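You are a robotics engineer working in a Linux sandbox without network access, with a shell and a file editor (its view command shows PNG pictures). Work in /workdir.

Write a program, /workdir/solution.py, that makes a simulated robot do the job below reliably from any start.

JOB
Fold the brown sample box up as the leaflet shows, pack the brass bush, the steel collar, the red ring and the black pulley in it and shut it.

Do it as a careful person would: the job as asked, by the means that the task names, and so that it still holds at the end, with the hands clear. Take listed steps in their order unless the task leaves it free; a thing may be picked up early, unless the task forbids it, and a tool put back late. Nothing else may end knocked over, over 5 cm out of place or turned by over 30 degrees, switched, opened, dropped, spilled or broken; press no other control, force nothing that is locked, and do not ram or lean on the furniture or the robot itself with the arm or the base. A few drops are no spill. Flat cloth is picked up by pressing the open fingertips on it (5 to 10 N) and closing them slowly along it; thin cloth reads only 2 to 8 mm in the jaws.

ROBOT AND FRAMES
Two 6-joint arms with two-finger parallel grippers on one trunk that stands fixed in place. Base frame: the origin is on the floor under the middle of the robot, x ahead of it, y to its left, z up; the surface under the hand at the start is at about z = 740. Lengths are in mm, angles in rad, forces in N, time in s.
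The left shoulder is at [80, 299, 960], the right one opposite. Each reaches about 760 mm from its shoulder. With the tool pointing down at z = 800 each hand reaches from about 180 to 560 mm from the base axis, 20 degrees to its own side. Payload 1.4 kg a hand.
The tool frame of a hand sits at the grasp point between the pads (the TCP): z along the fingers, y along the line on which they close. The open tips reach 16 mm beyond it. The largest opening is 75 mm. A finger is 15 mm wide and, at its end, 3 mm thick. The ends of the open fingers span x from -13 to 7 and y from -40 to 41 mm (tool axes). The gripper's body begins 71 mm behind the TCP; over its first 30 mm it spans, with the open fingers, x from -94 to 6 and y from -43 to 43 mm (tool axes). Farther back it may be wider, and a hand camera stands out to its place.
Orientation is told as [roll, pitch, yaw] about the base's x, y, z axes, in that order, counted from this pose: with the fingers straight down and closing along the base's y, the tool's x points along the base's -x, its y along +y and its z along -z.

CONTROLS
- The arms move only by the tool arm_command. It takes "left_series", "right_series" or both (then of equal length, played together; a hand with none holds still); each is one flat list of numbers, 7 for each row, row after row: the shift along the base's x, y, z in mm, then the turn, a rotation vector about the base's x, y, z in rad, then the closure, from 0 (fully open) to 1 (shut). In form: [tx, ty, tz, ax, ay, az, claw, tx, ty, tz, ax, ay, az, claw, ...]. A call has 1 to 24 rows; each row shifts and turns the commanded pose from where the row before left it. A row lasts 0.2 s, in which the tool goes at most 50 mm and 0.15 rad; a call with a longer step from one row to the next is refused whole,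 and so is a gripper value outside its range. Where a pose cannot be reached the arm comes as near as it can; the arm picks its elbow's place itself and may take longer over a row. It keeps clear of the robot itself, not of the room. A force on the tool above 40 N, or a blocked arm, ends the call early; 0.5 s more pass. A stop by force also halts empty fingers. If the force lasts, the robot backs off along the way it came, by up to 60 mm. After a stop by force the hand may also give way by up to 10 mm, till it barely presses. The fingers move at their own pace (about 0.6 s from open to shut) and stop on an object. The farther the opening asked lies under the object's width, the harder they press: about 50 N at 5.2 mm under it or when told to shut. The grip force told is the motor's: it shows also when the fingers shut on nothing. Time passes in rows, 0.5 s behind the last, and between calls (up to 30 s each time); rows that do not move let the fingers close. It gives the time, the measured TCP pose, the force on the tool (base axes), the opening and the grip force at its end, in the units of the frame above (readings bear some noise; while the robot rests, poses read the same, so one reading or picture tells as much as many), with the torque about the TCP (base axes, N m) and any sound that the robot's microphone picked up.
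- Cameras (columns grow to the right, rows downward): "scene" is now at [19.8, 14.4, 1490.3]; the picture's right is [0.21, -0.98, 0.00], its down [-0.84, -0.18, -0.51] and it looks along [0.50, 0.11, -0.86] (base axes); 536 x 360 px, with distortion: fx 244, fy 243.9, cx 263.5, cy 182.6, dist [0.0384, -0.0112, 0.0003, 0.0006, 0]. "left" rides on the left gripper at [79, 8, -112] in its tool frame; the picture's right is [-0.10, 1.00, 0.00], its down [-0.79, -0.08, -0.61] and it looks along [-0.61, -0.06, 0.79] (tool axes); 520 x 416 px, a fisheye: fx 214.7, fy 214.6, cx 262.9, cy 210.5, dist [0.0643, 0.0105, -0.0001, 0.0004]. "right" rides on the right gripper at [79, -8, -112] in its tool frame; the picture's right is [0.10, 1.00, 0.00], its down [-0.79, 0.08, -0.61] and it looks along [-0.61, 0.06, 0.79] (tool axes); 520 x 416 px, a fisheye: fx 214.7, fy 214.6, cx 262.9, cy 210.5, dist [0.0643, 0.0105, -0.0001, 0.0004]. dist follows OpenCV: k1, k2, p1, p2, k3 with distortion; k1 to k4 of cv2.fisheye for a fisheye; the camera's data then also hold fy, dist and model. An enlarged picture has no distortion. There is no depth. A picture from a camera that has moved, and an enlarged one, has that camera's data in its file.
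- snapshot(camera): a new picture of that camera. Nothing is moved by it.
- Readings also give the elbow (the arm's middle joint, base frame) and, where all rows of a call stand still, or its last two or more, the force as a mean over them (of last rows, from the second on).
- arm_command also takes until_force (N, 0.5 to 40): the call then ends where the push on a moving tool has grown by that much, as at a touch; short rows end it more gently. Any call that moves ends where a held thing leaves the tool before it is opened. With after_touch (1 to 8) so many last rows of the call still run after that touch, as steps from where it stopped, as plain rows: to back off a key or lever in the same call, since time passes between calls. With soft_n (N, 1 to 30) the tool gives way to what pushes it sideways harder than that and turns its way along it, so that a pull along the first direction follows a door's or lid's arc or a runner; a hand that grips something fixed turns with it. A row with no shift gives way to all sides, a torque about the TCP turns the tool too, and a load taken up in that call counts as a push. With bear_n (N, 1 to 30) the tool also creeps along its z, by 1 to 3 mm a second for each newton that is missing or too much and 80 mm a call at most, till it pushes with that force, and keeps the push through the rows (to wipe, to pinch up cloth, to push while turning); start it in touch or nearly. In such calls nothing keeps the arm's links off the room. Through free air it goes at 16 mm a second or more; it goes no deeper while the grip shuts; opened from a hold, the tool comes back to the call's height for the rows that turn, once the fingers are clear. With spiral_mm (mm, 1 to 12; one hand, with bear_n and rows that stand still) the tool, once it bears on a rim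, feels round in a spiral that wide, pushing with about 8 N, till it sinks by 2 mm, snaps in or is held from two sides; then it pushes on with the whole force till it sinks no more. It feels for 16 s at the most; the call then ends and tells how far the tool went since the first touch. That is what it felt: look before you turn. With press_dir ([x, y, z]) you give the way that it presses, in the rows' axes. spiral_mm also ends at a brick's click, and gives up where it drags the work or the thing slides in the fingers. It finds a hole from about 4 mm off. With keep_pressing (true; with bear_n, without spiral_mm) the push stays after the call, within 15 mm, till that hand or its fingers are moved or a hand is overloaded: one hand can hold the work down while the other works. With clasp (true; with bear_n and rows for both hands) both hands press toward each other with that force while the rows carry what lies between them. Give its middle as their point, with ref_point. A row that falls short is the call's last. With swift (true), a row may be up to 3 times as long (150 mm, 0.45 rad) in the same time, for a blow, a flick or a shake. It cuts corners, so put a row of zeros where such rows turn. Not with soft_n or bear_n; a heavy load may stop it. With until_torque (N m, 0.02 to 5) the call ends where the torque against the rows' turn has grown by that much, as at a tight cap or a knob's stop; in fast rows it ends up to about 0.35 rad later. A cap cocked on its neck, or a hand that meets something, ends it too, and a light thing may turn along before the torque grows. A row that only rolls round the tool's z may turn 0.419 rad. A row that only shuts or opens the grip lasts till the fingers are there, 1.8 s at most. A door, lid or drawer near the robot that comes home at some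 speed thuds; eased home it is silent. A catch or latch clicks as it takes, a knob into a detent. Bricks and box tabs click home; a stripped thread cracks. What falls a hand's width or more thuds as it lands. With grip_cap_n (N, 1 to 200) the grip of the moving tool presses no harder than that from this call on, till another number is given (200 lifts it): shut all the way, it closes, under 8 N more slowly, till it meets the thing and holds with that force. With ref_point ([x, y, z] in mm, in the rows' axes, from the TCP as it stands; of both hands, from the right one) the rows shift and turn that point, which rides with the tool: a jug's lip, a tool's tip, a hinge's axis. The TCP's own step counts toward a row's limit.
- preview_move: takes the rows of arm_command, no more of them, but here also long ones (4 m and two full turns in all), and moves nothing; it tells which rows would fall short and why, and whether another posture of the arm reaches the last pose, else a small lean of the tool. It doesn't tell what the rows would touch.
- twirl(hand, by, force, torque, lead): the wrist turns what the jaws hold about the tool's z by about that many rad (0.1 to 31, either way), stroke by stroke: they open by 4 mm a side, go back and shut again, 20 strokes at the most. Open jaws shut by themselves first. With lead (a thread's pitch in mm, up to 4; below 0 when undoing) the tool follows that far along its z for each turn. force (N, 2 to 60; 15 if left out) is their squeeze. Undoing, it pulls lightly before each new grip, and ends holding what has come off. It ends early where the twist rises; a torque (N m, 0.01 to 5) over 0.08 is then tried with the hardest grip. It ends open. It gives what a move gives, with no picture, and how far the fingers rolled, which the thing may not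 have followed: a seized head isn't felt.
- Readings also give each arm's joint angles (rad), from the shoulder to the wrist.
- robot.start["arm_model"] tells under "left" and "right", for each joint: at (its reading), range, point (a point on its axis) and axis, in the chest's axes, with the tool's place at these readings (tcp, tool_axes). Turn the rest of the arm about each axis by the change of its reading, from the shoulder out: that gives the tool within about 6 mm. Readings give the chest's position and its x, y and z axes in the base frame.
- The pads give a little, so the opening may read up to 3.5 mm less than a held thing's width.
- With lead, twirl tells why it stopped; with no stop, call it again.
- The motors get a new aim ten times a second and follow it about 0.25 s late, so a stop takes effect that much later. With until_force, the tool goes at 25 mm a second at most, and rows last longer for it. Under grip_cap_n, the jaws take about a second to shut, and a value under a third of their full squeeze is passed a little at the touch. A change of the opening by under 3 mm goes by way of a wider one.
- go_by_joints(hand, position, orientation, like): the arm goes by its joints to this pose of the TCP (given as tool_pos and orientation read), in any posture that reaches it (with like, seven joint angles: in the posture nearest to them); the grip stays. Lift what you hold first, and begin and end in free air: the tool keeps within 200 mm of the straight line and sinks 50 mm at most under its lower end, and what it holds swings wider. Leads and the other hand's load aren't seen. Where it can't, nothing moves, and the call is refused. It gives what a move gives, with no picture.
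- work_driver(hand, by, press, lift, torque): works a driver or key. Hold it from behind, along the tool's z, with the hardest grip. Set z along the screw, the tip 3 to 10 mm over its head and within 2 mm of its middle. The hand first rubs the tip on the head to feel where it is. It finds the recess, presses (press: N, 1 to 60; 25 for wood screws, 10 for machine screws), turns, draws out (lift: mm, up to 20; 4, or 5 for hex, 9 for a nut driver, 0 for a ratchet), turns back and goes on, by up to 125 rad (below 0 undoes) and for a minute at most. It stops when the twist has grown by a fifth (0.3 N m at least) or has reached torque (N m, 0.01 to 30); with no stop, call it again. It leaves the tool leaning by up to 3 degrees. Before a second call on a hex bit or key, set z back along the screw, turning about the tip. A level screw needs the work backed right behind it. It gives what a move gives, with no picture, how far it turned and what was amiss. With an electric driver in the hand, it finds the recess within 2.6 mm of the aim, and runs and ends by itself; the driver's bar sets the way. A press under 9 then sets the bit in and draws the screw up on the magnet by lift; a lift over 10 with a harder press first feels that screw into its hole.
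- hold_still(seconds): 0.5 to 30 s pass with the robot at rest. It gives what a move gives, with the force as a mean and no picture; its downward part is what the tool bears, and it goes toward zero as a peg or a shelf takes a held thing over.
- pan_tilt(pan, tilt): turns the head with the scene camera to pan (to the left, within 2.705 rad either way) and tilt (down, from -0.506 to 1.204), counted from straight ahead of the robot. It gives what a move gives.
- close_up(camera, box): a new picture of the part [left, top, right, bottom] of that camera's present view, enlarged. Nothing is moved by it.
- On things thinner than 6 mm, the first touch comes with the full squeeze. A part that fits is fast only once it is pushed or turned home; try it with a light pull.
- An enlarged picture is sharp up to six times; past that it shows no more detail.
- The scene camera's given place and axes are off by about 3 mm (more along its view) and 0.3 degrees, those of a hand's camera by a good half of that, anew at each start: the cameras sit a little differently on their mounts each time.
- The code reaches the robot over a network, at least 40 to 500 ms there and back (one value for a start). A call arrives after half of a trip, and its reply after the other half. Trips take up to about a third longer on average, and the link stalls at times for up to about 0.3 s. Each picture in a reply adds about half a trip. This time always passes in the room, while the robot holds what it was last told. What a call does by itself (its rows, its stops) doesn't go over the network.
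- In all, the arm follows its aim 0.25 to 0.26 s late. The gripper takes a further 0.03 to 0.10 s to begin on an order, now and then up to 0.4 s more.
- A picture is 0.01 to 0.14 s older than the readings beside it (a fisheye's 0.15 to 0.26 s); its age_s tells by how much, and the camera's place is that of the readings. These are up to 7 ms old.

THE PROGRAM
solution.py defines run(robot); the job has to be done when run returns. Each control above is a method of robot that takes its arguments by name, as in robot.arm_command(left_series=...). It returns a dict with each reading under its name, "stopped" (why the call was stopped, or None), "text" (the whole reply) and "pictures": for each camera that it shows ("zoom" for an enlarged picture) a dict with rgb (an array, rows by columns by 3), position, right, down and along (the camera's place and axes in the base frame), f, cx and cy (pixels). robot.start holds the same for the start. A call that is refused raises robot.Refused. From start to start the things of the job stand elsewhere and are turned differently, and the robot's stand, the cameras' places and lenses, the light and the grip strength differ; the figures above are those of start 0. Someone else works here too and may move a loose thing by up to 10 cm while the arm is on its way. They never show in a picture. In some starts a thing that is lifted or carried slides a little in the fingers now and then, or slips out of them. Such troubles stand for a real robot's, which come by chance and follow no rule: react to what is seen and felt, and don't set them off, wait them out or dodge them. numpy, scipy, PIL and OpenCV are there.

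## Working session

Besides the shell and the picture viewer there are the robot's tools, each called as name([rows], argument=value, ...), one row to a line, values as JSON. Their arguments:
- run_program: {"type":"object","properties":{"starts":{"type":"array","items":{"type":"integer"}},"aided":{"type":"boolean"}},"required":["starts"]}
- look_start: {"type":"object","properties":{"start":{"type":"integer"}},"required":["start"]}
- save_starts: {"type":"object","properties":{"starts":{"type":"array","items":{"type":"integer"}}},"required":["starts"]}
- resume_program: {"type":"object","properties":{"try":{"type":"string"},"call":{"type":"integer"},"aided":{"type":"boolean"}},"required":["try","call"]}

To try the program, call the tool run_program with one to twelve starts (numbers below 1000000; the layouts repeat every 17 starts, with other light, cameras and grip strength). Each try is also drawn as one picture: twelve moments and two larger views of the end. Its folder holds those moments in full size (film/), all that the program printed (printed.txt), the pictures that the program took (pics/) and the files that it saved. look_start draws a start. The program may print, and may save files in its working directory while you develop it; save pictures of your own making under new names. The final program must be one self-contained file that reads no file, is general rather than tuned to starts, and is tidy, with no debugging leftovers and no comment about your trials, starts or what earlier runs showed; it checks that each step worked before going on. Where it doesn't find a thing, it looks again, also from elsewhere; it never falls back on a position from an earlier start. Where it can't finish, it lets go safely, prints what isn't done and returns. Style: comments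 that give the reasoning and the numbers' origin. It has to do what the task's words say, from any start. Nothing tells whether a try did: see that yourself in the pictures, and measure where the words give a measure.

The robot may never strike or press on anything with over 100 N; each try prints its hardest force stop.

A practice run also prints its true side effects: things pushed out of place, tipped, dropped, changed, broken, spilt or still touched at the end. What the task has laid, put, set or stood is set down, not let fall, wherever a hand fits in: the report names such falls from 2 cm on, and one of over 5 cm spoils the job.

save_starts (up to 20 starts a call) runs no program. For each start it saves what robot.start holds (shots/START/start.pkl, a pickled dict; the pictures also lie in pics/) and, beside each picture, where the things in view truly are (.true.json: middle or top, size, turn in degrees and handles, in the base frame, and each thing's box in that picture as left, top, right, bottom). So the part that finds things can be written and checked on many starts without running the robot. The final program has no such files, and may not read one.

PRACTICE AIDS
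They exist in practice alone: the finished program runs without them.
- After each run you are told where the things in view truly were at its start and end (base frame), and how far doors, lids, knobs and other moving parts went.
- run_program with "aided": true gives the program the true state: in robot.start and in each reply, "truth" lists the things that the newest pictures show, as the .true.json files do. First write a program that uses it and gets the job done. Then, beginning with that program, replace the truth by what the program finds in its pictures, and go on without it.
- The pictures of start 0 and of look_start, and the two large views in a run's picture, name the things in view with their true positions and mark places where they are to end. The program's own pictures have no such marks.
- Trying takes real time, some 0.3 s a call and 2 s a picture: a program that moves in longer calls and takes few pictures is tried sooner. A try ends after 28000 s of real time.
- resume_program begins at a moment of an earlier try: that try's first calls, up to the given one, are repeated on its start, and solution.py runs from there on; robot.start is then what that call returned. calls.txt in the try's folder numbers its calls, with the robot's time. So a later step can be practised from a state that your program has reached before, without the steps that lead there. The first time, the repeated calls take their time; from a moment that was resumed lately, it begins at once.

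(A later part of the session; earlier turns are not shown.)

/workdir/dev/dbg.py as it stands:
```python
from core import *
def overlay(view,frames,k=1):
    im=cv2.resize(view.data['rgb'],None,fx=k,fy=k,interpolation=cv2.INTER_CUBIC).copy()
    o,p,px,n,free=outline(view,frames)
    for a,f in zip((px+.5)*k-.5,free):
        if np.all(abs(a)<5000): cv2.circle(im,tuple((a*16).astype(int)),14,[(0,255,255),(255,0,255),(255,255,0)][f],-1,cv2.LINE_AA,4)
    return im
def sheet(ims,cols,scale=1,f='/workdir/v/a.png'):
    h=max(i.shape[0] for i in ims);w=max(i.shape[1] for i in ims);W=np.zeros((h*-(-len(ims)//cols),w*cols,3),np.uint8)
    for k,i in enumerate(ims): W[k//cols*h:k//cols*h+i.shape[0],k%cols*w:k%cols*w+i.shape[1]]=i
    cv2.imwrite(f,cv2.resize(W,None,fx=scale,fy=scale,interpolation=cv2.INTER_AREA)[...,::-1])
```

```bash
cd /workdir; cat dev/steps.py
```

```text
from rig import *

# ---------------------------------------------------------------- folding

KEPT, MOST = 0.56, 77.0   # a crease keeps this share of a fold held for some seconds, and at most this angle
CREASE_MOMENT = 250.0     # N mm that a long crease resists with


def polar(r, degrees):
    return r * np.array([np.cos(rad(degrees)), np.sin(rad(degrees))])


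class Crease:
    """The upright plane across a crease whose parent lies on the bench, and a gripper that closes within it.

    Points are (outward, up) from the crease. The gripper's tilt is in degrees, body inward positive. The hand
    camera is on the side `camera` along the crease, and the body may be pitched that way to gain reach.
    """

    def __init__(self, rig, name, camera, along=0, pitch=0):
        panel, (R, t) = PANELS[name], rig.box.frames()['floor']
        self.out, self.axis, self.width = R @ panel.out, R @ panel.axis, panel.width
        x = self.axis * np.sign(self.axis @ camera)
        self.origin = R @ panel.at + t + along * x
        self.upright = turn(np.cross(Z, x), rad(pitch)) @ np.c_[x, np.cross(-Z, x), -Z]
        self.outer = np.sign(self.upright[:, 1] @ self.out)
        self.corner = 6 * min(1, pitch / 5)

    def point(self, outward, up):
        return self.origin + outward * self.out + up * Z

    def way(self, outward, up):
        return outward * self.out + up * Z

    def tool(self, tilt):
        return turn(self.axis, rad(tilt)) @ self.upright

    def tip(self, outward):
        """The lowest corner of a fingertip that is so far outward of the gripper's middle."""
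        return np.array([self.corner, self.outer * outward, 16])


class Folder:
    def __init__(self, rig):
        self.rig, self.box = rig, rig.box

    def find_box(self):
        rig, box = self.rig, self.box
        view = box.view(rig.reply['pictures']['scene'], 'scene')
        box.search(view, (410, 0), 240, rad(np.arange(0, 360, 8)))
        box.fit(view, (6, 4, 3, 2))
        for hand in HANDS:
            box.fit(box.view(rig.reply['pictures'][hand], hand, rig.joints(hand)))
        lid_right = np.cos(box.pose[2]) < 0
        self.lead, self.rear = HANDS if lid_right else HANDS[::-1]
        self.far, self.near = '-+' if lid_right else '+-'
        grid = np.mgrid[150:420:2, -400:401:20, :1].transpose(1, 2, 3, 0)[:, :, 0] + TABLE * Z
        tint = np.nan_to_num(view.sample(view.tint, view.project(grid)))
        self.edge = grid[np.argmax((tint < -0.17).mean(1) > 0.25), 0, 0]
        self.station = np.array([max(self.edge + 95, 385.), 110 if lid_right else -110, np.pi if lid_right else 0])

    @staticmethod
    def own(hand):
        return Y if hand == 'left' else -Y

    def on_box(self, u, v, z, pose=None):
        pose = self.box.pose if pose is None else pose
        return np.array([*pose[:2], TABLE]) + turn(Z, pose[2]) @ [u, v, z]

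    def park(self, *hands):
        self.rig.move({h: self.rig.route(h, 290 * X + 320 * self.own(h) + 900 * Z, DOWN, clear=130) for h in hands})

    def drag(self):
        rig, box = self.rig, self.box
        toward = np.cos(box.pose[2])
        u = np.clip((390 - box.pose[0]) / toward, -55, 55)
        spots = {self.lead: (u, -140), self.rear: (u, 230)}
        tools = {h: leaning(0, 25, 90 * self.own(h)[1]) for h in HANDS}

        def aims(z, pose=None, force=None):
            return {h: rig.aim(h, self.on_box(*spots[h], z, pose), tools[h], force=force and force(h)) for h in HANDS}

        rig.move({h: rig.route(h, self.on_box(*spots[h], 30), tools[h], opening=0) for h in HANDS})
        for h in HANDS:
            rig.learn_lag(h)
        rig.look(self.lead)
        rig.look(self.rear)
        rig.move({h: [a] for h, a in aims(12).items()}, step=12)
        rig.move({h: [a] for h, a in aims(3, force=lambda h: -6 * Z).items()}, step=4)
        for _ in range(3):
            start = box.pose.copy()
            gap = self.station - start
            gap[2] = (gap[2] + np.pi) % (2 * np.pi) - np.pi
            if np.hypot(*gap[:2]) < 9 and abs(gap[2]) < 0.035:
                break
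            before = sum(rig.where(h)[0] for h in HANDS), rig.where('left')[0] - rig.where('right')[0]
            way = [aims(3, start + gap * k, lambda h: 3.3 * unit(self.on_box(*spots[h], 0, self.station)
                                                                 - self.on_box(*spots[h], 0)) - 6 * Z)
                   for k in np.linspace(0, 1, 5)]
            rig.move({h: [a[h] for a in way] for h in HANDS}, step=15)
            line = rig.where('left')[0] - rig.where('right')[0]
            spin = np.arctan2(np.cross(before[1], line)[2], before[1] @ line)
            middle = sum(rig.where(h)[0] for h in HANDS) / 2
            centre = middle + turn(Z, spin) @ (self.on_box(0, 0, 0) - before[0] / 2)
            box.forget(np.arange(3), [*centre[:2], start[2] + spin], [6, 6, 0.03])
            rig.look(self.lead)
        rig.move({h: [aims(3, force=lambda h: -3 * Z)[h], aims(50)[h]] for h in HANDS}, step=15)
        box.loosen(15, 0.03)

    def across(self, hand, name, poses, along=0):
        """The way of standing over a crease that reaches all (outward, up, tilt) with the least pitch."""
        lengthwise = name[-1] in '+-'
        # At the front the fingers' broad backs have to clear the ears, which takes some pitch.
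        for pitch in (0, 10, 20, 30, 38)[2 * (name == 'inner'):]:
            how = dict(camera=self.own(hand) if lengthwise else -X, along=along, pitch=pitch)
            c = Crease(self.rig, name, **how)
            if self.rig.reaches(hand, [(c.point(r, z), c.tool(tilt)) for r, z, tilt in poses]):
                return how
        raise Trouble(f'the {hand} hand does not reach the {name}')

    def bend(self, name):
        angles = self.box.angles
        return angles[name] + (angles['top'] if name == 'inner' else 0)

    @staticmethod
    def span(name):
        """From the crease to the free edge; the inner wall is taken between its tabs."""
        return 47 if name == 'inner' else PANELS[name].width

    def expect(self, name, angle, spread=10):
        if name == 'inner':
            # Of the two creases beside the narrow top strip, the inner one takes nearly all of a fold.
            self.box.set_angle('top', angle / 8, 3)
            angle *= 7 / 8
        self.box.set_angle(name, angle, spread)
        self.box.loosen(5, 0.03)

    def roll(self, hand, name, along=0, tilts=(16, 48), goal=44):
        """Fold a panel up with one hand: one fingertip holds the parent down, the other pad squeezes the
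        panel's edge, and the hand rocks over the first tip. Each stroke starts from what the last one left."""
        rig, rest, width = self.rig, max(0, self.bend(name)), self.span(name)
        flat = rest < 4
        if flat:
            # The pad has only the card's 3 mm to bite on: it takes a hard squeeze, and a short stroke.
            inside, strokes, tilt, press, squeeze = min(66 - width, 22), 1, tilts[0], 23, 15 - 2 * (name == 'inner')
        else:
            inside, strokes, tilt, press, squeeze = 5 + 6 * (name == 'inner'), 3, tilts[1], 13, 12
        opening = inside + width + 9
        hover = polar(width, rest)[1] + 22
        how = self.across(hand, name, [(15, hover, -3), (15, 0, -3), (-5, 10, tilt)], along)
        c = Crease(rig, name, **how)
        rig.travel(hand, c.point(-inside, hover), c.tool(-3), c.tip(-opening / 2), opening)
        rig.look(hand)
        if abs(self.bend(name) - rest) > 6 or flat and self.bend(name) > 6:
            return
        c = Crease(rig, name, **how)

        def on_tip(a, w, press=0, moment=0, up=1.5, opening=None):
            return rig.aim(hand, c.point(-inside, up), c.tool(a), c.tip(-w / 2), -press * Z, moment * c.axis, opening)

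        def squeezed(a):
            """Opening and fold at a tilt, with the edge sticking to the pad."""
            meets = np.arcsin(min(1, (inside * np.sin(rad(a)) + polar(width, rest)[1] + 3) / width))
            return inside * np.cos(rad(a)) + width * np.cos(meets), a + deg(meets)

        rig.settle(hand, c.point(-inside, 10), c.tool(-3), c.tip(-opening / 2))
        rig.move({hand: [on_tip(-3, opening, 4, -100)]}, step=3)
        for _ in range(strokes):
            span = squeezed(-3)[0]
            rig.move({hand: [on_tip(-3, opening, 8, -100)]}, step=20)
            # A moment brings the outer tip down on the bench too; it is eased till that tip slides to the edge.
            for moment in (-650, -300, 0, 250) if flat else (-100,):
                rig.move({hand: [on_tip(-3, span, min(press, 20), moment)]}, step=20)
                rig.grip(hand, span - 8 if flat else 0, grip_cap_n=10)
                rig.report(hand, name, 'shut')
                if rig.width(hand) < span + 2:
                    break
            if rig.width(hand) < 15:
                rest = max(rest, goal + 5)
                break
            way = [on_tip(-3, span, press, max(moment, -200) * flat, opening=0)] * (1 + 2 * flat)
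            way += [on_tip(a, squeezed(a)[0], press, CREASE_MOMENT) for a in np.linspace(0, tilt, 5)[1:]]
            try:
                rig.move({hand: way}, step=15, spin=0.05 if flat else 0.1, grip_cap_n=squeeze)
                rig.wait(1.5 if flat else 2)
            except Trouble:
                break
            rig.report(hand, name, 'held')
            slipped = rig.width(hand) < 15
            rest = max(rest, KEPT * squeezed(tilt * (0.5 if slipped and flat else 1))[1] - 3)
            rig.move({hand: [on_tip(tilt, rig.width(hand), 8, CREASE_MOMENT / 2),
                             on_tip(0.8 * tilt, opening, 8, opening=opening)]}, step=25)
            if rest > goal:
                break
        rig.grip(hand, opening)
        rig.move({hand: [on_tip(0.3 * tilt, opening, up=12), on_tip(0, opening, up=60)]}, step=25)
        self.expect(name, rest)
        rig.look(hand)

    def take_hold(self, hand, name, how, tilt):
        """Straddle a raised panel and shut on it, which brings it into line with the fingers.
        Returns how far from the crease the fingertips hold it; None if a close look finds it too low."""
        rig, width = self.rig, self.span(name)

        def plan():
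            level, out = polar(width, 90 + tilt - self.bend(name))
            r = max(level - 19, 12, (out + 8) * np.tan(rad(-tilt)))
            return level, r, r * out / level - 12, out + 6

        def pose(r, out):
            c = Crease(rig, name, **how)
            return c.point(*(polar(r, 90 + tilt) + polar(out, tilt))), c.tool(tilt), c.tip(0)

        level, r, inner, outer = plan()
        opening = outer - inner + 4
        rig.travel(hand, *pose(level + 20, outer - opening / 2), opening)
        rig.look(hand)
        level, r, inner, outer = plan()
        if level - r < 9:
            return None
        middle = outer - opening / 2
        rig.settle(hand, *pose(level + 5, middle), tries=1)
        rig.move({hand: [rig.aim(hand, *pose(r, middle))]}, step=8)
        # The edge rises as the panel comes into line and takes the pad along: shut by steps, and rise with it.
        rise = 0.6 * (width - level)
        rig.move({hand: [rig.aim(hand, *pose(r + rise * k ** 2, middle * (1 - k)), opening=opening * (1 - k) + 4 * k)
                         for k in np.linspace(0, 1, 7)[1:]]}, step=8)
        rig.grip(hand, 0)
        rig.report(hand, name, 'pinched')
        if not 1 < rig.width(hand) < 6:
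            raise Trouble(f'the {name} is not flat between the fingers')
        return r + rise

    def overfold(self, hand, name, along=0, top=139):
        rig = self.rig
        how = self.across(hand, name, [(25, 60, 0), (-15, 15, top - 90)], along)
        r = self.take_hold(hand, name, how, 0)
        if r is None:
            return
        c = Crease(rig, name, **how)

        def at(angle, load, r=r):
            return rig.aim(hand, c.point(*polar(r, angle)), c.tool(angle - 90), c.tip(0), -4 * load * Z,
                           CREASE_MOMENT * load * c.axis)

        rig.move({hand: [at(a, 1) for a in np.linspace(90, top, 4)]}, step=15, spin=0.1)
        rig.wait(3)
        rig.report(hand, name, 'over')
        rig.move({hand: [at(110, 0.6), at(90, 0.3)]}, step=20)
        rig.grip(hand, 40)
        rig.move({hand: [at(90, 0, 70)]}, step=20)
        self.expect(name, MOST)
        rig.look(hand)

    def stand_up(self, hand, name, along=0):
        for _ in range(8):
            (self.roll if self.bend(name) < 38 else self.overfold)(hand, name, along)
            if self.bend(name) > 70:
                return
        raise Trouble(f'the {name} does not stay up')

    def raise_front(self):
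        rig, hand = self.rig, self.lead
        how = self.across(hand, 'inner', [(45, 25, -45), (-60, 75, 35)])
        for _ in range(8):
            if self.bend('inner') < 17:
                self.roll(hand, 'inner', 0, (36, 40), 20)
            elif r := self.take_hold(hand, 'inner', how, -45):
                break
        else:
            raise Trouble('the inner wall does not come up')
        c = Crease(rig, 'front', **how)

        def at(front, bend, lift=0, moment=0, r=r):
            place = polar(48.5, front) + polar(6, front + bend / 3) + polar(r, front + bend)
            return c.point(*place), c.tool(front + bend - 90), c.tip(0), c.way(*polar(lift, front + 90)), moment * c.axis

        rig.move({hand: [rig.aim(hand, *at(f, 45 - f / 8, 5, -50)) for f in np.linspace(8, 76, 6)]}, step=15)
        rig.report(hand, 'front', 'up')
        rig.wait(2)
        rig.move({hand: [rig.aim(hand, *at(60, 32, 2)), rig.aim(hand, *at(44, 28))]}, step=20)
        rig.grip(hand, 45)
        rig.move({hand: [rig.aim(hand, *at(44, 28, r=75)[:3])]}, step=20)
        self.expect('front', 42)
        self.expect('inner', 26)
        rig.look(hand)

    def roll_in(self):
        rig, hand = self.rig, self.lead
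        how = self.across(hand, 'front', [(75, 65, -48), (-5, 15, 0)])
        c = Crease(rig, 'front', **how)
        front0, top0, inner0 = (self.box.angles[name] for name in ('front', 'top', 'inner'))

        def stage(front, heading, force=(0, 0), slack=2):
            top = np.clip(heading - front - inner0, top0, 90)
            tip = polar(48.5, front) + polar(6, front + top) + polar(30, heading) + polar(1.5, heading - 90)
            high = min(36, tip[1])
            line = np.array([high / np.tan(rad(front)) + 1.5 + slack, high]) - tip
            w, tilt = np.hypot(*line), deg(np.arctan2(line[1], line[0]))
            if heading < 160:
                w, tilt = 52, -46
            return c.point(*tip), c.tool(tilt), c.tip(-w / 2), c.way(*force), 0, w

        def go(pose, cap=200, opening=None):
            rig.push(hand, [rig.aim(hand, *pose[:5], pose[5] if opening is None else opening)], step=6, spin=0.08, grip_cap_n=cap)
            miss = (rig.where(hand, pose[2])[0] - pose[0]) @ np.c_[c.out, Z]
            rig.report(hand, 'front', '%.0f %s %s' % (pose[5], miss.round(), pose[3].round()))
            return miss

        bend = top0 + inner0
        rig.travel(hand, *stage(front0 - 14, front0 - 14 + bend)[:3], 52, clear=130)
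        rig.look(hand)
        c = Crease(rig, 'front', **how)
        rig.settle(hand, *stage(front0 - 8, front0 - 8 + bend)[:3], tries=1)
        for front, push in ((60, 2), (75, 3), (90, 6)):
            go(stage(front, front + bend, polar(push, front + bend + 80)))
        for heading in np.linspace(92 + bend, 168, 4)[1:]:
            go(stage(92, heading, polar(9, heading + 80), 5))
        dip, down, inward = -10, 9, 2
        for _ in range(18):
            pose = stage(92, 180 + dip + 12, (-inward, -down), 4)
            miss = go(pose)
            height = pose[0][2] - c.origin[2] + miss[1]
            before, dip = dip, deg(np.arcsin(np.clip((51 - height) / 33, -1, 1)))
            down = np.clip(down + np.clip((9 - dip + before) / 2, -4, 3), 2, 26)
            inward = np.clip(inward + np.clip(miss[0] / 3, -1.5, 1.5), -5, 4)
            if dip > 55:
                break
        for heading in (250, 260):
            go(stage(90, heading, (0, -6), 0))
        go(stage(90, 270, (0, -6), 0), 200, 0)
        rig.wait(2)
        rig.report(hand, 'front', 'shut')

    def hold_down(self, hand, v, force=16):
        rig = self.rig
        R = leaning(0, 25, 90 * self.own(hand)[1])
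        rig.travel(hand, self.on_box(0, v, 30), R, opening=0)
        rig.look(hand)
        spot = self.on_box(0, v, 3)
        rig.move({hand: [rig.aim(hand, spot + 9 * Z, R)]}, step=12)
        rig.move({hand: [rig.aim(hand, spot, R, force=-4 * Z)]}, step=4)
        rig.move({hand: [rig.aim(hand, spot, R, force=-force * Z)]}, step=12)

    def let_go(self, hand):
        point, R = self.rig.where(hand)
        self.rig.move({hand: [self.rig.aim(hand, point, R, force=-3 * Z), self.rig.aim(hand, point + 40 * Z, R)]},
                      step=20)

    def fold_ear(self, hand, name, top=138):
        """Pinch an ear from above and turn it about its crease. A push would only lean the side wall over."""
        rig, ear, side = self.rig, PANELS[name], PANELS[name].parent
        sign = np.sign(ear.at[0])

        def grasp(angle, lean=90, up=0):
            """Fingertips 18 mm down the ear and 35 mm from its crease; the camera swings by the robot's side."""
            R, t = self.box.frames(**{name: angle, side: lean})[name]
            x = unit(R @ ear.out * [1, 1, 0]) * (1 if name[-1] == self.far else -1)
            point = R @ [sign * 119.5, ear.at[1] + 35 * ear.out[1], 0] + t + up * Z
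            return point, turn(Z, rad(10 * twist * (angle < 10))) @ np.c_[x, np.cross(-Z, x), -Z]

        twist = np.sign((self.box.frames()[name][0] @ ear.axis)[2])
        start, lean = self.box.angles[name], self.box.angles[side]
        rig.travel(hand, *grasp(start, lean, 45), opening=40, clear=80)
        rig.look(hand)
        start, lean = self.box.angles[name], self.box.angles[side]
        rig.settle(hand, *grasp(start, lean, 26), tries=1)
        rig.move({hand: [rig.aim(hand, *grasp(start, lean))]}, step=10)
        rig.move({hand: [rig.aim(hand, *grasp(max(start, 10)), opening=0)]}, step=4)
        rig.grip(hand, 0)
        rig.report(hand, name, 'pinched')
        if rig.width(hand) < 1:
            raise Trouble(f'the {name} is not between the fingers')
        rig.move({hand: [rig.aim(hand, *grasp(a)) for a in np.linspace(max(start, 10), top, 10)]}, step=12)
        rig.report(hand, name, 'turned')
        rig.wait(2.5)
        rig.report(hand, name, 'held')
        rig.move({hand: [rig.aim(hand, *grasp(a)) for a in np.linspace(top, 80, 4)]}, step=15)
        rig.grip(hand, 30)
        rig.move({hand: [rig.aim(hand, *grasp(80, 85, 50))]}, step=15)
        self.box.set_angle(name, MOST, 6)
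        self.box.set_angle(side, lean, 4)
        self.box.loosen(4, 0.03)
        rig.look(hand)
```

```bash
cd /workdir; cat dev/rig.py; cat dev/lab.py
```

```text
import re
from core import *

# ---------------------------------------------------------------- moving

TIP = np.array([0, 0, 16.])                         # end of the shut fingers, in the tool frame
STIFFNESS = np.array([80, 80, 80, 10, 10, 10]) * 1e3  # N mm per rad, from how far a pushing arm trails its aim
DOWN = np.diag([-1., 1, -1])                        # tool axes with the fingers straight down


class Trouble(Exception):
    """A move or a step did not go as planned."""


def leaning(yaw, lean=0, toward=0):
    """Tool turned by yaw about the vertical, its body then leant toward a compass direction (all degrees)."""
    return from_vector(rad(lean) * turn(Z, rad(toward)) @ Y) @ turn(Z, rad(yaw)) @ DOWN


class Rig:
    """The robot, with what has been seen of its errors and of the box."""

    def __init__(self, robot):
        self.robot, self.reply = robot, robot.start
        chest = np.array(robot.start['chest position'])
        self.chains = {h: Chain(robot.start['arm_model'][h], chest) for h in HANDS}
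        self.box = Tracker(self.chains)
        self.sent = {h: read_pose(self.reply, h) for h in HANDS}
        self.opening = {h: 75. for h in HANDS}
        self.lag = {h: np.zeros(6) for h in HANDS}

    def call(self, name, **arguments):
        reply = getattr(self.robot, name)(**arguments)
        self.reply = {**self.reply, **reply}
        return reply

    def joints(self, hand):
        read = np.array(self.reply[hand + '_joint angles'])[Chain.USED]
        return self.chains[hand].inverse(*read_pose(self.reply, hand), read)[0]

    def width(self, hand):
        return self.reply[hand + '_grip_width']

    def where(self, hand, at=TIP):
        """True place of a point of the tool, and the tool's true axes."""
        p, R = self.chains[hand].forward(self.joints(hand) + self.box.offsets(hand))[:2]
        return p + R @ at, R

    def picture(self, camera):
        picture = self.call('snapshot', camera=camera)['pictures'][camera]
        return self.box.view(picture, camera, self.joints(camera) if camera in HANDS else None)

    def look(self, camera):
        """Bring the box up to date from a new picture; the head camera helps where a hand's has lost it."""
        for eye in (camera, 'scene', camera):
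            if self.box.follow(self.picture(eye)) and eye == camera:
                return
        raise Trouble('the box is not recognised')

    def solve(self, hand, point, R, at=TIP):
        """True joint angles that put the tool point `at` on `point`; None where there are none."""
        now = self.joints(hand)
        for seed in (now, np.r_[now[:5], 0]):
            q, miss = self.chains[hand].inverse(point - R @ at, R, seed)
            if miss < 1:
                return q

    def reaches(self, hand, poses, spare=0.06):
        """Whether all (point, R) are within reach with `spare` rad left in each joint for sag and pushing."""
        low, high = self.chains[hand].range.T + self.box.offsets(hand)
        solutions = (self.solve(hand, *pose) for pose in poses)
        return all(q is not None and (q > low + spare).all() and (q < high - spare).all() for q in solutions)

    def aim(self, hand, point, R, at=TIP, force=None, moment=0, opening=None):
        """The pose to send so that the tool point `at` truly comes to `point` and exerts a force (N) and a
        moment (N mm) there: the joints are springs, so each is sent its torque's worth beyond the place."""
        chain, q = self.chains[hand], self.solve(hand, point, R, at)
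        if q is None:
            raise Trouble(f'the {hand} hand does not reach {np.round(point)}')
        if force is not None:
            points, axes = chain.forward(q)[2:]
            q = q + (axes * (np.cross(point - points, force) + moment)).sum(1) / STIFFNESS
        return *chain.forward(q - self.box.offsets(hand) + self.lag[hand])[:2], opening

    def rows(self, hand, way, step, spin):
        (p, R), opening, rows = self.sent[hand], self.opening[hand], []
        for p1, R1, opening1 in way:
            opening1 = opening if opening1 is None else opening1
            swing = to_vector(R1 @ R.T)
            n = int(max(1, np.ceil(np.linalg.norm(p1 - p) / step), np.ceil(np.linalg.norm(swing) / spin)))
            # The fingers open in step with the way, but shut in one go: only that gives their full squeeze.
            first = min(opening1, max(opening, self.width(hand))) if opening1 > opening else opening1
            rows += [[*(p1 - p) / n, *swing / n, 1 - w / 75] for w in np.linspace(first, opening1, n + 1)[1:]]
            p, R, opening = p1, R1, opening1
        return rows

    def move(self, ways, step=45, spin=0.14, **options):
        """Send each hand along its way, a list of aims, by at most `step` mm and `spin` rad a row."""
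        series = {h: self.rows(h, way, step, spin) for h, way in ways.items()}
        count = max(map(len, series.values()))
        for rows in series.values():
            rows += [[0] * 6 + rows[-1][6:]] * (count - len(rows))
        for first in range(0, count, 24):
            part = {h: np.array(rows[first:first + 24]) for h, rows in series.items()}
            reply = self.call('arm_command', **{h + '_series': rows.ravel().tolist() for h, rows in part.items()},
                              **options)
            for h, rows in part.items():
                p, R = self.sent[h]
                for row in rows:
                    p, R = p + row[:3], from_vector(row[3:6]) @ R
                self.sent[h], self.opening[h] = (p, R), 75 * (1 - rows[-1, 6])
            if 'commanded pose is now the measured' in reply['text']:
                # A stop takes the load off both arms; one that only holds the work down has to bear on it again.
                idle = {h: [(*self.sent[h], None)] for h in HANDS if h not in ways}
                self.sent = {h: read_pose(reply, h) for h in HANDS}
                if idle:
                    self.move(idle, step=6)
            short = np.array(re.findall(r'short by ([\d.]+) mm and ([\d.]+) rad', reply['text']) or [[0, 0]], float)
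            if reply['stopped'] or (short.max(0) > [2, 0.12]).any():
                raise Trouble(reply['stopped'] or 'a pose was out of reach')

    def push(self, hand, way, **options):
        """A move on which card may spring out of the jaws: that stops the robot, but here it is no loss."""
        for _ in range(4):
            try:
                return self.move({hand: way}, **options)
            except Trouble as trouble:
                if 'left the tool' not in str(trouble):
                    raise
                way = way[-1:]

    def wait(self, seconds):
        self.call('hold_still', seconds=seconds)

    def grip(self, hand, opening, **options):
        self.move({hand: [(*self.sent[hand], opening)]}, **options)

    def route(self, hand, point, R, at=TIP, opening=None, clear=70):
        """Aims that take the hand up till its tips are `clear` mm over the bench, across and down to a pose.
        The way across is straight in the joints, so that no joint meets its end on it."""
        chain = self.chains[hand]

        def raised(p, R):
            return p + Z * max(0, TABLE + clear - (p + R @ TIP)[2]), R

        goal = self.aim(hand, point, R, at, opening=opening)
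        first = chain.inverse(*raised(*self.sent[hand]), self.joints(hand))[0]
        last = chain.inverse(*raised(*goal[:2]), self.solve(hand, point, R, at))[0]
        count = int(abs(last - first).max() / 0.4) + 2
        way = [(*raised(*chain.forward(q)[:2]), None) for q in np.linspace(first, last, count)]
        return way[:-1] + [(*way[-1][:2], opening), goal]

    def learn_lag(self, hand):
        """In free air the gap between the aim and the reading is sag and friction; later aims allow for it."""
        q = self.joints(hand)
        self.lag[hand] = self.chains[hand].inverse(*self.sent[hand], q)[0] - q

    def travel(self, hand, point, R, at=TIP, opening=None, clear=70):
        self.move({hand: self.route(hand, point, R, at, opening, clear)}, grip_cap_n=200)
        self.learn_lag(hand)

    def settle(self, hand, point, R, at=TIP, within=1.5, tries=2):
        """Go the last bit to a pose in free air and work off what sag and friction leave of the way."""
        for _ in range(tries):
            self.move({hand: [self.aim(hand, point, R, at)]}, step=15)
            self.learn_lag(hand)
            if np.linalg.norm(self.where(hand, at)[0] - point) < within:
                break

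    def insist(self, hand, point, R, at, force, moment=0, within=2.5):
        """Under load the soft arm stops short of a place: aim beyond it by what is missing, 12 mm at most."""
        beyond = np.zeros(3)
        for _ in range(2):
            missing = point - self.where(hand, at)[0]
            if np.linalg.norm(missing) < within:
                break
            beyond += unit(missing) * min(np.linalg.norm(missing), 6)
            self.move({hand: [self.aim(hand, point + beyond, R, at, force, moment)]}, step=8)
"""Development wrapper: log, truth, overlays, resume."""
import pickle, glob, os, time, traceback
import rig as _rig
from rig import *
from dbg import overlay
np.set_printoptions(precision=1,suppress=True,linewidth=200)
LOG=open('log.txt','w')
def log(*a): print(*a,file=LOG,flush=True)
SHORT={'right side':'side+','left side':'side-','right front ear':'front ear+','left front ear':'front ear-','right back ear':'back ear+','left back ear':'back ear-','front wall':'front','wall top':'top','inner wall':'inner','back wall':'back','lid':'lid','lid flap':'flap','right lid wing':'wing+','left lid wing':'wing-'}
AB={n:''.join(w[0] for w in n.split())+(n[-1] if n[-1] in '+-' else n[1]) for n in HINGES}
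START=int(os.getcwd().split('start')[-1]) if 'start' in os.getcwd() else -1
CUR=[None];_follow=Tracker.follow
def follow(box,view):
    r=_follow(box,view);s=CUR[0]
    if s: cv2.imwrite(f'ov{s.n:03d}.png',overlay(view,box.frames())[...,::-1]);log('  look',view.camera,'%.2f %d d%d'%box.share,s.state())
    return r
Tracker.follow=follow
class Lab(Rig):
    def __init__(s,robot):
        s.truth={};s.n=0;s.rec=[];s.np=0;s.resumed=False
        if robot.start['t']>0.5:
            r=robot.start;best=(1e9,)
            for f in sorted(glob.glob(f'/workdir/runs/*start{START}/state.pkl'))[-40:]:
                fh=open(f,'rb')
                while True:
                    try: key,blob=pickle.load(fh)
                    except Exception: break
                    d=abs(r['t']-key[0])*.05+sum(np.linalg.norm(np.array(r[h+'_tool_pos'])-k) for h,k in zip(HANDS,key[1:]))
                    if d<=best[0]+1e-9: best=(d,blob,f)
            s.__dict__.update(pickle.loads(best[1]));s.robot=robot;s.reply={**s.reply,**r};s.resumed=True;log('resumed',round(best[0],2),best[2],'call',s.n)
        else: Rig.__init__(s,robot)
        s.note(robot.start)
    def note(s,r):
        for t in r.get('truth',[]): s.truth[t['name']]=t
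    def save(s):
        s.job={k:v for k,v in s.jobref.__dict__.items() if k not in('rig','box')};d={k:v for k,v in s.__dict__.items() if k not in('robot','reply','jobref')};d['reply']={k:v for k,v in s.reply.items() if k not in('pictures','truth','text')}
        with open('state.pkl','ab') as f: pickle.dump(((s.reply['t'],*[np.array(s.reply[h+'_tool_pos']) for h in HANDS]),pickle.dumps(d)),f)
    def call(s,name,**k):
        s.save()
        r=Rig.call(s,name,**k);s.n+=1;s.note(r)
        if name=='arm_command':
            extra=[l for l in r['text'].split('\n') if l and not l.startswith(('t:','left_','right_','chest','head','left joints','right joints','stops so far'))]
            if extra: log('   >',s.n,' | '.join(extra)[:220])
        return r
    def ta(s): return {SHORT[n[17:]]:t['now'] for n,t in s.truth.items() if 'now' in t and n[17:] in SHORT}
    def tpose(s):
        b=s.truth['brown sample box'];return np.array([*b['centre'][:2],rad(b['yaw'])])
    def state(s):
        p=s.box.pose;ta=s.ta();A=s.box.angles;o=f"#{s.n} t{s.reply['t']:.0f} box {p[0]:.0f},{p[1]:.0f},{deg(p[2])%360:.0f}"
        if 'brown sample box' in s.truth:
            b=s.truth['brown sample box'];o+=f" (true {b['centre'][0]:.0f},{b['centre'][1]:.0f},{b['yaw']%360:.0f} z{b['centre'][2]-740:.0f} tilt{b['tilt']})"
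        return o+' '+' '.join(f"{AB[n]}={A[n]:.0f}"+(f"({ta[n]:.0f})" if n in ta else '') for n in HINGES if abs(A[n])>2 or abs(ta.get(n,0))>2)
    def picture(s,camera):
        view=Rig.picture(s,camera)
        pickle.dump((view.data,camera,view.q,s.box.x,s.box.P,s.box.grey,s.ta()),open(f'view{s.n:03d}.pkl','wb'))
        CUR[0]=s;return view
    def report(s,h,name,tag):
        r=s.reply;ta=s.ta();log('   ',s.n,tag,name,'w%.1f g%.0f'%(s.width(h),r[h+'_grip_force']),'F',np.array(r[h+'_force']),'M',np.array(r[h+'_moment'])*10,' '.join(f'{AB[n]}={a:.1f}' for n,a in ta.items() if abs(a)>2 and (n==name or n in ancestry(name) or name in ancestry(n) or name=='front' and n[:4] in('side','fron') or name=='lid' and n[:4]!='fron')))
    def snap(s,camera,box=None):
        picture=(s.call('snapshot',camera=camera)['pictures'][camera] if box is None else s.call('close_up',camera=camera,box=box)['pictures']['zoom'])
        cv2.imwrite(f'ov{s.n:03d}.png',picture['rgb'][...,::-1])
def guarded(f):
    def run(robot):
        from steps import Folder
        g=Lab(robot);job=Folder(g)
        if g.resumed: job.__dict__.update(g.job);job.rig=g;job.box=g.box
        g.jobref=job
        try: f(g,job)
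        except Exception: log(''.join(l+'\n' for l in traceback.format_exc().split('\n')[-14:] if '^^' not in l and '~~' not in l))
        g.save();log('END',g.state())
    return run
```

```bash
cd /workdir; cat dev/core.py
```

```text
import cv2
import numpy as np
from scipy.spatial import cKDTree
from scipy.spatial.transform import Rotation

rad, deg = np.radians, np.degrees
X, Y, Z = np.eye(3)
HANDS = ('left', 'right')
TABLE = 740.0   # height of the bench top, from the job sheet
CARD = 3.0      # thickness of the board


# ---------------------------------------------------------------- small geometry

def unit(v):
    return v / (np.linalg.norm(v, axis=-1, keepdims=True) + 1e-12)


def turn(axis, angle):
    """Rotation matrix about a unit axis."""
    c, s = np.cos(angle), np.sin(angle)
    x, y, z = axis
    k = 1 - c
    return np.array([[c + x * x * k, x * y * k - z * s, x * z * k + y * s],
                     [y * x * k + z * s, c + y * y * k, y * z * k - x * s],
                     [z * x * k - y * s, z * y * k + x * s, c + z * z * k]])


def from_vector(v):
    angle = np.linalg.norm(v)
    return turn(np.asarray(v) / angle, angle) if angle > 1e-12 else np.eye(3)


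def to_vector(R):
    return Rotation.from_matrix(R).as_rotvec()


def in_polygon(poly, pts):
    a, b, y = poly, np.roll(poly, -1, 0), pts[:, 1:2]
    rise = np.where(b[:, 1] == a[:, 1], 1e-9, b[:, 1] - a[:, 1])
    cross = ((a[:, 1] > y) != (b[:, 1] > y)) & (pts[:, :1] < a[:, 0] + (b[:, 0] - a[:, 0]) * (y - a[:, 1]) / rise)
    return cross.sum(1) % 2 == 1


# ---------------------------------------------------------------- the box

class Panel:
    """One flat piece of the blank. Its hinge runs through `at`; `out` points from there into the piece."""

    def __init__(self, parent, at, out, outline, slots=()):
        self.parent = parent
        self.at, self.out = np.array([*at, 0.]), np.array([*out, 0.])
        self.axis = np.cross(self.out, Z)
        self.poly = np.array(outline, float)
        self.width = ((self.poly - self.at[:2]) @ self.out[:2]).max()
        pts, normals, in_slot = [], [], []
        for k, ring in enumerate([self.poly, *map(np.array, slots)]):
            for a, b in zip(ring, np.roll(ring, -1, 0)):
                length = np.linalg.norm(b - a)
                n = max(1, round(length / 6)) if length > 8 or k else 0
                pts += [[*(a + (b - a) * (i + .5) / n), 0] for i in range(n)]
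                normals += [[(b - a)[1] / length, (a - b)[0] / length, 0]] * n
                in_slot += [k > 0] * n
        self.rim, self.rim_normal, self.in_slot = np.array(pts), np.array(normals), np.array(in_slot)
        low, high = self.poly.min(0) + 2, self.poly.max(0)
        grid = np.mgrid[low[0]:high[0]:9, low[1]:high[1]:9].reshape(2, -1).T
        grid = grid[in_polygon(self.poly, grid)]
        self.face = np.c_[grid, np.zeros(len(grid))]


def cut_pattern():
    """The blank as measured on enlarged pictures (mm). Origin: middle of the floor; v runs toward the lid."""
    def both(half):
        return half + [(-u, v) for u, v in half[::-1]]

    slots = [[(u, -72.7), (u, -68.3), (u + 37, -68.3), (u + 37, -72.7)] for u in (-69, 32)]
    p = {'floor': Panel(None, (0, 0), (0, 1), both([(91.5, -76.5), (91.5, 76.5)]), slots),
         'front': Panel('floor', (0, -76.5), (0, -1), both([(91.5, -125), (91.5, -76.5)])),
         'top': Panel('front', (0, -125), (0, -1), both([(89, -131), (89, -125)])),
         'inner': Panel('top', (0, -131), (0, -1), both(
             [(33.5, -178), (35.5, -181), (65.5, -181), (67.5, -178), (86.3, -178), (88.7, -131)])),
         'back': Panel('floor', (0, 76.5), (0, 1), both([(91.5, 76.5), (91.5, 125)])),
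         'lid': Panel('back', (0, 125), (0, 1), both([(87.5, 125), (87.5, 268)])),
         'flap': Panel('lid', (0, 268), (0, 1), both([(82, 268), (71, 307)]))}
    for s, k in ((1, '+'), (-1, '-')):
        def side(outline):
            return [(s * u, v) for u, v in outline][::s]

        p['side' + k] = Panel('floor', (s * 91.5, 0), (s, 0), side(
            [(91.5, -73.5), (139.5, -73.5), (139.5, 73.5), (91.5, 73.5)]))
        p['front ear' + k] = Panel('side' + k, (s * 116, -73.5), (0, -1), side(
            [(94.5, -133.5), (128, -133.5), (137.5, -113.5), (137.5, -73.5), (94.5, -73.5)]))
        p['back ear' + k] = Panel('side' + k, (s * 116, 73.5), (0, 1), side(
            [(94.5, 73.5), (137.5, 73.5), (137.5, 108.3), (128, 128.3), (94.5, 128.3)]))
        p['wing' + k] = Panel('lid', (s * 87.5, 210), (s, 0), side(
            [(87.5, 130.5), (95, 132), (103, 138), (116, 153), (127, 175), (127, 245), (87.5, 260)]))
    return p


PANELS = cut_pattern()
HINGES = list(PANELS)[1:]


def ancestry(name):
    return [] if name == 'floor' else [name] + ancestry(PANELS[name].parent)


def place_panels(pose, angles):
    """For each panel (R, t) that takes points of the flat pattern (z = 0 mid-card) to the base frame."""
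    frames = {'floor': (turn(Z, pose[2]), np.array([pose[0], pose[1], TABLE + CARD / 2]))}
    for name in HINGES:
        p = PANELS[name]
        R, t = frames[p.parent]
        fold = turn(p.axis, rad(angles[name]))
        frames[name] = R @ fold, t + R @ (p.at - fold @ p.at)
    return frames


def card_depth(frames, eye, pts):
    """How far along the ray from the eye through each point card is first met, in mm past that point."""
    rays = pts - eye
    far = np.linalg.norm(rays, axis=1)
    depth = np.full(len(pts), np.inf)
    for name, (R, t) in frames.items():
        o, d = (eye - t) @ R, rays @ R
        k = (np.sign(o[2]) * CARD / 2 - o[2]) / np.where(abs(d[:, 2]) < 1e-9, 1e-9, d[:, 2])
        hit = (k > 0) & in_polygon(PANELS[name].poly, o[:2] + d[:, :2] * k[:, None])
        depth[hit] = np.minimum(depth[hit], ((k - 1) * far)[hit])
    return depth


# ---------------------------------------------------------------- the arms

class Chain:
    """Kinematics of one arm from robot.start['arm_model']; its third entry is a joint this arm lacks."""
    USED = [0, 1, 3, 4, 5, 6]

    def __init__(self, model, chest):
        self.at, self.range = np.array(model['at'])[self.USED], np.array(model['range'])[self.USED]
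        self.point = np.array(model['point'])[self.USED] + chest
        self.axis = unit(np.array(model['axis'])[self.USED])
        self.tcp = np.array(model['tcp']) + chest
        self.R = Rotation.from_matrix(np.array(model['tool_axes']).T).as_matrix()

    def forward(self, q):
        """TCP, tool axes, and a point on and the direction of every joint's axis."""
        R, t, points, axes = np.eye(3), np.zeros(3), np.empty((6, 3)), np.empty((6, 3))
        for i in range(6):
            points[i], axes[i] = R @ self.point[i] + t, R @ self.axis[i]
            R = R @ turn(self.axis[i], q[i] - self.at[i])
            t = points[i] - R @ self.point[i]
        return R @ self.tcp + t, R @ self.R, points, axes

    def inverse(self, p, R, q):
        """Joint angles nearest to q for a tool pose, and the miss in mm (200 mm stand for 1 rad)."""
        for _ in range(40):
            p1, R1, points, axes = self.forward(q)
            miss = np.r_[p - p1, 200 * to_vector(R @ R1.T)]
            if np.linalg.norm(miss) < 0.05:
                break
            J = np.c_[np.cross(axes, p1 - points), 200 * axes].T
            step = np.linalg.solve(J.T @ J + 25 * np.eye(6), J.T @ miss)
            q, before = np.clip(q + step * min(1, 0.5 / abs(step).max()), *self.range.T), q
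            if abs(q - before).max() < 1e-4:
                break
        return q, np.linalg.norm(miss)


def read_pose(reply, hand):
    R = Rotation.from_euler('xyz', reply[hand + '_orientation']).as_matrix() @ np.diag([-1., 1, -1])
    return np.array(reply[hand + '_tool_pos']), R


# ---------------------------------------------------------------- pictures

class View:
    """A picture with its camera. `tint` is about +0.3 on brown card, 0 on grey and -0.3 on the green bench."""

    def __init__(self, picture, grey=None):
        self.data = picture
        self.eye = np.array(picture['position'], float)
        self.R = Rotation.from_matrix(np.array([picture[k] for k in ('right', 'down', 'along')]).T).as_matrix()
        self.rgb = cv2.GaussianBlur(picture['rgb'].astype(np.float32), (0, 0), 0.7)
        r, g, b = np.moveaxis(self.rgb + 8, 2, 0)
        tint = np.log(r / np.sqrt(g * b))
        if grey is None:
            # Each camera has its own colour cast; the card is the commonest warm colour in a wide view.
            count, bins = np.histogram(tint[r > 50], np.arange(0.18, 0.5, 0.02))
            grey = bins[count.argmax()] + 0.01 - 0.3
        self.grey, self.tint = grey, (tint - grey).astype(np.float32)
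        self.warmth = (r * np.exp(-grey) - (g + b) / 2).astype(np.float32)
        self.shade = np.log(r + g + b).astype(np.float32)

    def project(self, pts):
        d = self.data
        x, y, z = np.moveaxis((pts - self.eye) @ self.R, -1, 0)
        k = d.get('dist')
        if d.get('model') == 'fisheye':
            r = np.hypot(x, y) + 1e-9
            t = np.arctan2(r, z)
            scale = t * (1 + k[0] * t ** 2 + k[1] * t ** 4 + k[2] * t ** 6 + k[3] * t ** 8) / r
            a, b = x * scale, y * scale
        else:
            a, b = x / np.maximum(z, 1), y / np.maximum(z, 1)
            if d.get('model') == 'radial':
                r2 = np.minimum(a * a + b * b, 3)
                scale = 1 + k[0] * r2 + k[1] * r2 ** 2 + k[4] * r2 ** 3
                a, b = (a * scale + 2 * k[2] * a * b + k[3] * (r2 + 2 * a * a),
                        b * scale + k[2] * (r2 + 2 * b * b) + 2 * k[3] * a * b)
        return np.stack([d['f'] * a + d['cx'], d.get('fy', d['f']) * b + d['cy']], -1)

    @staticmethod
    def sample(plane, px):
        """Values of an image plane at pixel positions of shape (n, m, 2); NaN outside the picture."""
        px = px.astype(np.float32)
        return cv2.remap(plane, px[..., 0], px[..., 1], cv2.INTER_LINEAR, borderValue=np.nan)


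FREE, ON_CARD, SLOT = range(3)   # what lies behind an edge: the room, more card, the inside of a slot


def outline(view, frames):
    """Visible points on the card's edges: owner panel, place, pixel, outward image normal, kind of edge."""
    owner = np.concatenate([[i] * len(p.rim) for i, p in enumerate(PANELS.values())])
    slot = np.concatenate([p.in_slot for p in PANELS.values()])
    pts = np.concatenate([PANELS[n].rim @ R.T + t for n, (R, t) in frames.items()])
    out = np.concatenate([PANELS[n].rim_normal @ R.T for n, (R, t) in frames.items()])
    face = np.array([R[:, 2] for R, t in frames.values()])[owner]
    ray, along = unit(pts - view.eye), np.cross(face, out)
    across = unit(np.cross(along, ray))
    across *= np.sign((across * out).sum(1))[:, None]
    # Of the two corners of the cut edge, the one that sticks out farther makes the outline.
    pts = pts + face * np.where(slot, 1, np.sign((face * across).sum(1)))[:, None] * CARD / 2
    behind = np.minimum(card_depth(frames, view.eye, pts + across), card_depth(frames, view.eye, pts + 5 * across))
    keep = ((behind > np.where(slot, -8, 12)) & (card_depth(frames, view.eye, pts - across) > -8)
            & (abs((along * ray).sum(1)) < 0.95) & (~slot | (np.linalg.norm(pts - view.eye, axis=1) < 1.3 * view.data['f'])))
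    kind = np.where(slot, SLOT, np.where(np.isinf(behind), FREE, ON_CARD))
    owner, pts, across, along, kind = (a[keep] for a in (owner, pts, across, along, kind))
    px = view.project(pts)
    tangent = unit(view.project(pts + along) - px)
    normal = np.c_[tangent[:, 1], -tangent[:, 0]]
    normal *= np.sign((normal * (view.project(pts + across) - px)).sum(1))[:, None]
    return owner, pts, px, normal, kind


def edge_strength(view, px, normal, kind, reach):
    """Evidence (0..1) for a card edge at each half pixel within `reach` along the normals."""
    offsets = np.arange(-reach - 3, reach + 3.01, 0.5)
    line = px[:, None] + offsets[None, :, None] * normal[:, None]
    tint, warmth, shade = (view.sample(plane, line) for plane in (view.tint, view.warmth, view.shade))
    with np.errstate(invalid='ignore'):
        inside, beyond, darker = tint[:, :-12] > 0.15, tint[:, 12:], shade[:, 4:-8] - shade[:, 8:-4]
        # The robot is dark grey: an edge against it is its own outline, not the card's.
        room = (beyond < -0.1) | ((beyond < 0.12) & (shade[:, :-12] - shade[:, 12:] < 0.8))
        step = (warmth[:, 4:-8] - warmth[:, 8:-4]) / (abs(warmth[:, :-12]) + abs(warmth[:, 12:]) + 15)
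        evidence = np.choose(kind[:, None], [step * room, abs(darker) * 3 * (beyond > 0.15), darker.clip(0, 0.7)])
    return offsets[6:-6], np.nan_to_num(evidence * inside)


class Tracker:
    """Kalman filter over the box (place, turn, 14 creases) and the errors of both arms and the head camera.

    An arm's error is a set of joint offsets: a lasting part, and a part that holds near the last look only
    (play and sag change with the posture). So a look from a hand gives that hand's place relative to the box.
    """
    POSE, ANGLES, HEAD = slice(0, 3), slice(3, 17), slice(17, 23)
    LASTING = {'left': slice(23, 29), 'right': slice(29, 35)}
    LOCAL = {'left': slice(35, 41), 'right': slice(41, 47)}
    LOCAL_SPREAD = np.array([.005, .005, .008, .015, .015, .015])

    def __init__(self, chains):
        self.chains = chains
        self.x = np.zeros(47)
        # The job sheet's figures: head camera 3 mm and 0.3 degrees, hands 2 to 6 degrees in all.
        self.P = np.diag(np.r_[20, 20, .1, [.3] * 14, [3] * 3, [.005] * 3, [.02, .03, .03, .05, .03, .03] * 2,
                               self.LOCAL_SPREAD, self.LOCAL_SPREAD] ** 2)
        self.grey = {}

    @property
    def pose(self):
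        return self.x[self.POSE]

    @property
    def angles(self):
        return dict(zip(HINGES, self.x[self.ANGLES]))

    def frames(self, **changed):
        return place_panels(self.pose, {**self.angles, **changed})

    def offsets(self, hand):
        return self.x[self.LASTING[hand]] + self.x[self.LOCAL[hand]]

    def forget(self, index, value, spread):
        self.x[index] = value
        self.P[index, :] = self.P[:, index] = 0
        self.P[index, index] = np.square(spread)

    def set_angle(self, name, value, spread):
        self.forget(3 + HINGES.index(name), value, spread)

    def spread(self, name):
        i = 3 + HINGES.index(name)
        return np.sqrt(self.P[i, i])

    def loosen(self, mm, turned):
        self.P[[0, 1, 2], [0, 1, 2]] += np.square([mm, mm, turned])

    def view(self, picture, camera, q=None):
        """Wrap a new picture; q: the joint readings of the hand that carries the camera."""
        view = View(picture, self.grey.get(camera))
        self.grey[camera] = view.grey
        view.camera, view.q, view.given = camera, q, (view.eye, view.R)
        if camera in HANDS:
            self.forget(np.r_[self.LOCAL[camera]], 0, self.LOCAL_SPREAD)
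        self.correct(view)
        return view

    def correct(self, view):
        eye, R = view.given
        if view.camera in HANDS:
            chain = self.chains[view.camera]
            p0, R0 = chain.forward(view.q)[:2]
            p1, R1, view.points, view.axes = chain.forward(view.q + self.offsets(view.camera))
            view.eye, view.R = p1 + R1 @ R0.T @ (eye - p0), R1 @ R0.T @ R
        else:
            view.eye, view.R = eye + self.x[self.HEAD][:3], from_vector(self.x[self.HEAD][3:]) @ R

    def jacobian(self, view, frames, owner, pts, px, normal):
        """How far each outline point moves along its image normal for a unit change of each state."""
        g = np.stack([((view.project(pts + 0.1 * e) - px) * normal).sum(1) / 0.1 for e in np.eye(3)], 1)

        def swing(point, axis):
            return (np.cross(axis, pts - point) * g).sum(1)

        J = np.zeros((len(pts), len(self.x)))
        J[:, :2], J[:, 2] = g[:, :2], swing(frames['floor'][1], Z)
        for i, name in enumerate(HINGES):
            R, t = frames[name]
            carried = np.array([name in ancestry(other) for other in PANELS])[owner]
            J[:, 3 + i] = carried * rad(swing(R @ PANELS[name].at + t, R @ PANELS[name].axis))
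        if view.camera in HANDS:
            J[:, self.LASTING[view.camera]] = J[:, self.LOCAL[view.camera]] = np.stack(
                [-swing(p, a) for p, a in zip(view.points, view.axes)], 1)
        else:
            J[:, self.HEAD] = -np.c_[g, np.stack([swing(view.eye, e) for e in np.eye(3)], 1)]
        return J

    def fit(self, view, reaches=(24, 16, 10, 6, 4, 3, 2)):
        """Pull the model onto the edges in the picture; returns the share and number of edge points met."""
        x0, weight0 = self.x.copy(), np.linalg.inv(self.P)
        for reach in reaches:
            self.correct(view)
            frames = self.frames()
            owner, pts, px, normal, kind = outline(view, frames)
            if len(pts) < 10:
                self.x = x0
                return 0, 0
            offsets, strength = edge_strength(view, px, normal, kind, reach)
            best = (strength * np.exp(-(offsets / (1.5 * reach)) ** 2)).argmax(1).clip(2, len(offsets) - 3)
            near = np.take_along_axis(strength, best[:, None] + np.arange(-2, 3), 1)
            peak = (near - near[:, 2:3] / 2).clip(0)
            error = offsets[best] + 0.5 * (peak @ np.arange(-2, 3)) / (peak.sum(1) + 1e-9)
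            # Card on card is a faint cue that creases and shadows mimic: trust it only close up, and less.
            trust = (near[:, 2] > 0.15) * np.choose(kind, [1, 0.3 * (reach <= 6), 0.6 * (reach <= 10)])
            J = self.jacobian(view, frames, owner, pts, px, normal)
            sigma, step = max(reach / 3, 0.8), np.zeros(len(x0))
            for _ in range(6):
                # Neighbouring points share their errors, so four of them count as one.
                w = trust / (1 + ((error - J @ step) / (1.5 * sigma)) ** 2) ** 2 / sigma ** 2 / 4
                information = J.T @ (J * w[:, None]) + weight0
                step = np.linalg.solve(information, J.T @ (w * error) - weight0 @ (self.x - x0))
            self.x = self.x + step
        self.P = np.linalg.inv(information)
        self.correct(view)
        met = (trust > 0) & (abs(error - J @ step) < 1.5)
        # A point that should be card but shows bench, or the other way round, speaks against the fit.
        with np.errstate(invalid='ignore'):
            tint = view.sample(view.tint, px[:, None] + np.array([-4, 4])[None, :, None] * normal[:, None])
            wrong = (kind != SLOT) & (tint[:, 0] < -0.15) | (kind == FREE) & (tint[:, 1] > 0.2)
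        return met.sum() / max(1, met.sum() + (wrong & ~met).sum()), int((met & (kind != ON_CARD)).sum())

    def follow(self, view):
        """Fit a picture; where that goes badly, try again with more doubt about the creases and the place.
        A fit that stays bad is not believed. Returns whether the box was recognised."""
        x0, P0, best = self.x, self.P, (0, self.x, self.P)
        for doubt, radius in ((0, 0), (1, 0), (1, 48), (1, 132)):
            self.x, self.P = x0.copy(), P0.copy()
            self.loosen(12 * doubt, 0.06 * doubt)
            for name in HINGES:
                if doubt and self.spread(name) > 3:
                    self.set_angle(name, self.angles[name], 25)
            if radius:
                self.correct(view)
                self.search(view, self.pose[:2], radius, self.pose[2] + rad(np.arange(-4, 5) * radius / 22))
            share, count = self.fit(view)
            if count > 30 and share > best[0] + 0.02:
                best = share, self.x, self.P
            if best[0] > 0.93:
                break
        self.x, self.P = best[1:] if best[0] > 0.8 else (x0, P0)
        self.correct(view)
        self.share = best[0], count, doubt + radius
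        return best[0] > 0.8

    def search(self, view, centre, radius, turns):
        """Coarse place and turn of the box from its colour: card inside the outline, none just outside."""
        frames = place_panels((0, 0, 0), self.angles)
        inner = np.concatenate([PANELS[n].face @ R.T + t for n, (R, t) in frames.items()])[::4]
        outer = np.concatenate([(PANELS[n].rim + 12 * PANELS[n].rim_normal) @ R.T + t
                                for n, (R, t) in frames.items()])
        evidence = np.clip(view.tint / 0.2, -1, 1)
        best = (-np.inf, None)
        for pitch, spin in ((12, turns), (4, rad([-4, -2, 0, 2, 4]))):
            shifts = np.mgrid[-radius:radius + 1:pitch, -radius:radius + 1:pitch, :1].reshape(3, -1).T + [*centre, 0]
            for yaw in spin + (0 if best[1] is None else best[1][2]):
                R = turn(Z, yaw)
                rim = outer[np.isinf(card_depth(frames, (view.eye - [*centre, 0]) @ R, outer))][::2]
                seen = [np.nan_to_num(view.sample(evidence, view.project(p @ R.T + shifts[:, None])))
                        for p in (inner, rim)]
                score = seen[0].mean(1) - seen[1].mean(1)
                if score.max() > best[0]:
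                    best = score.max(), np.r_[shifts[score.argmax(), :2], yaw]
            centre, radius = best[1][:2], 12
        self.forget(np.arange(3), best[1], [8, 8, 0.04])
        return best[0]
```

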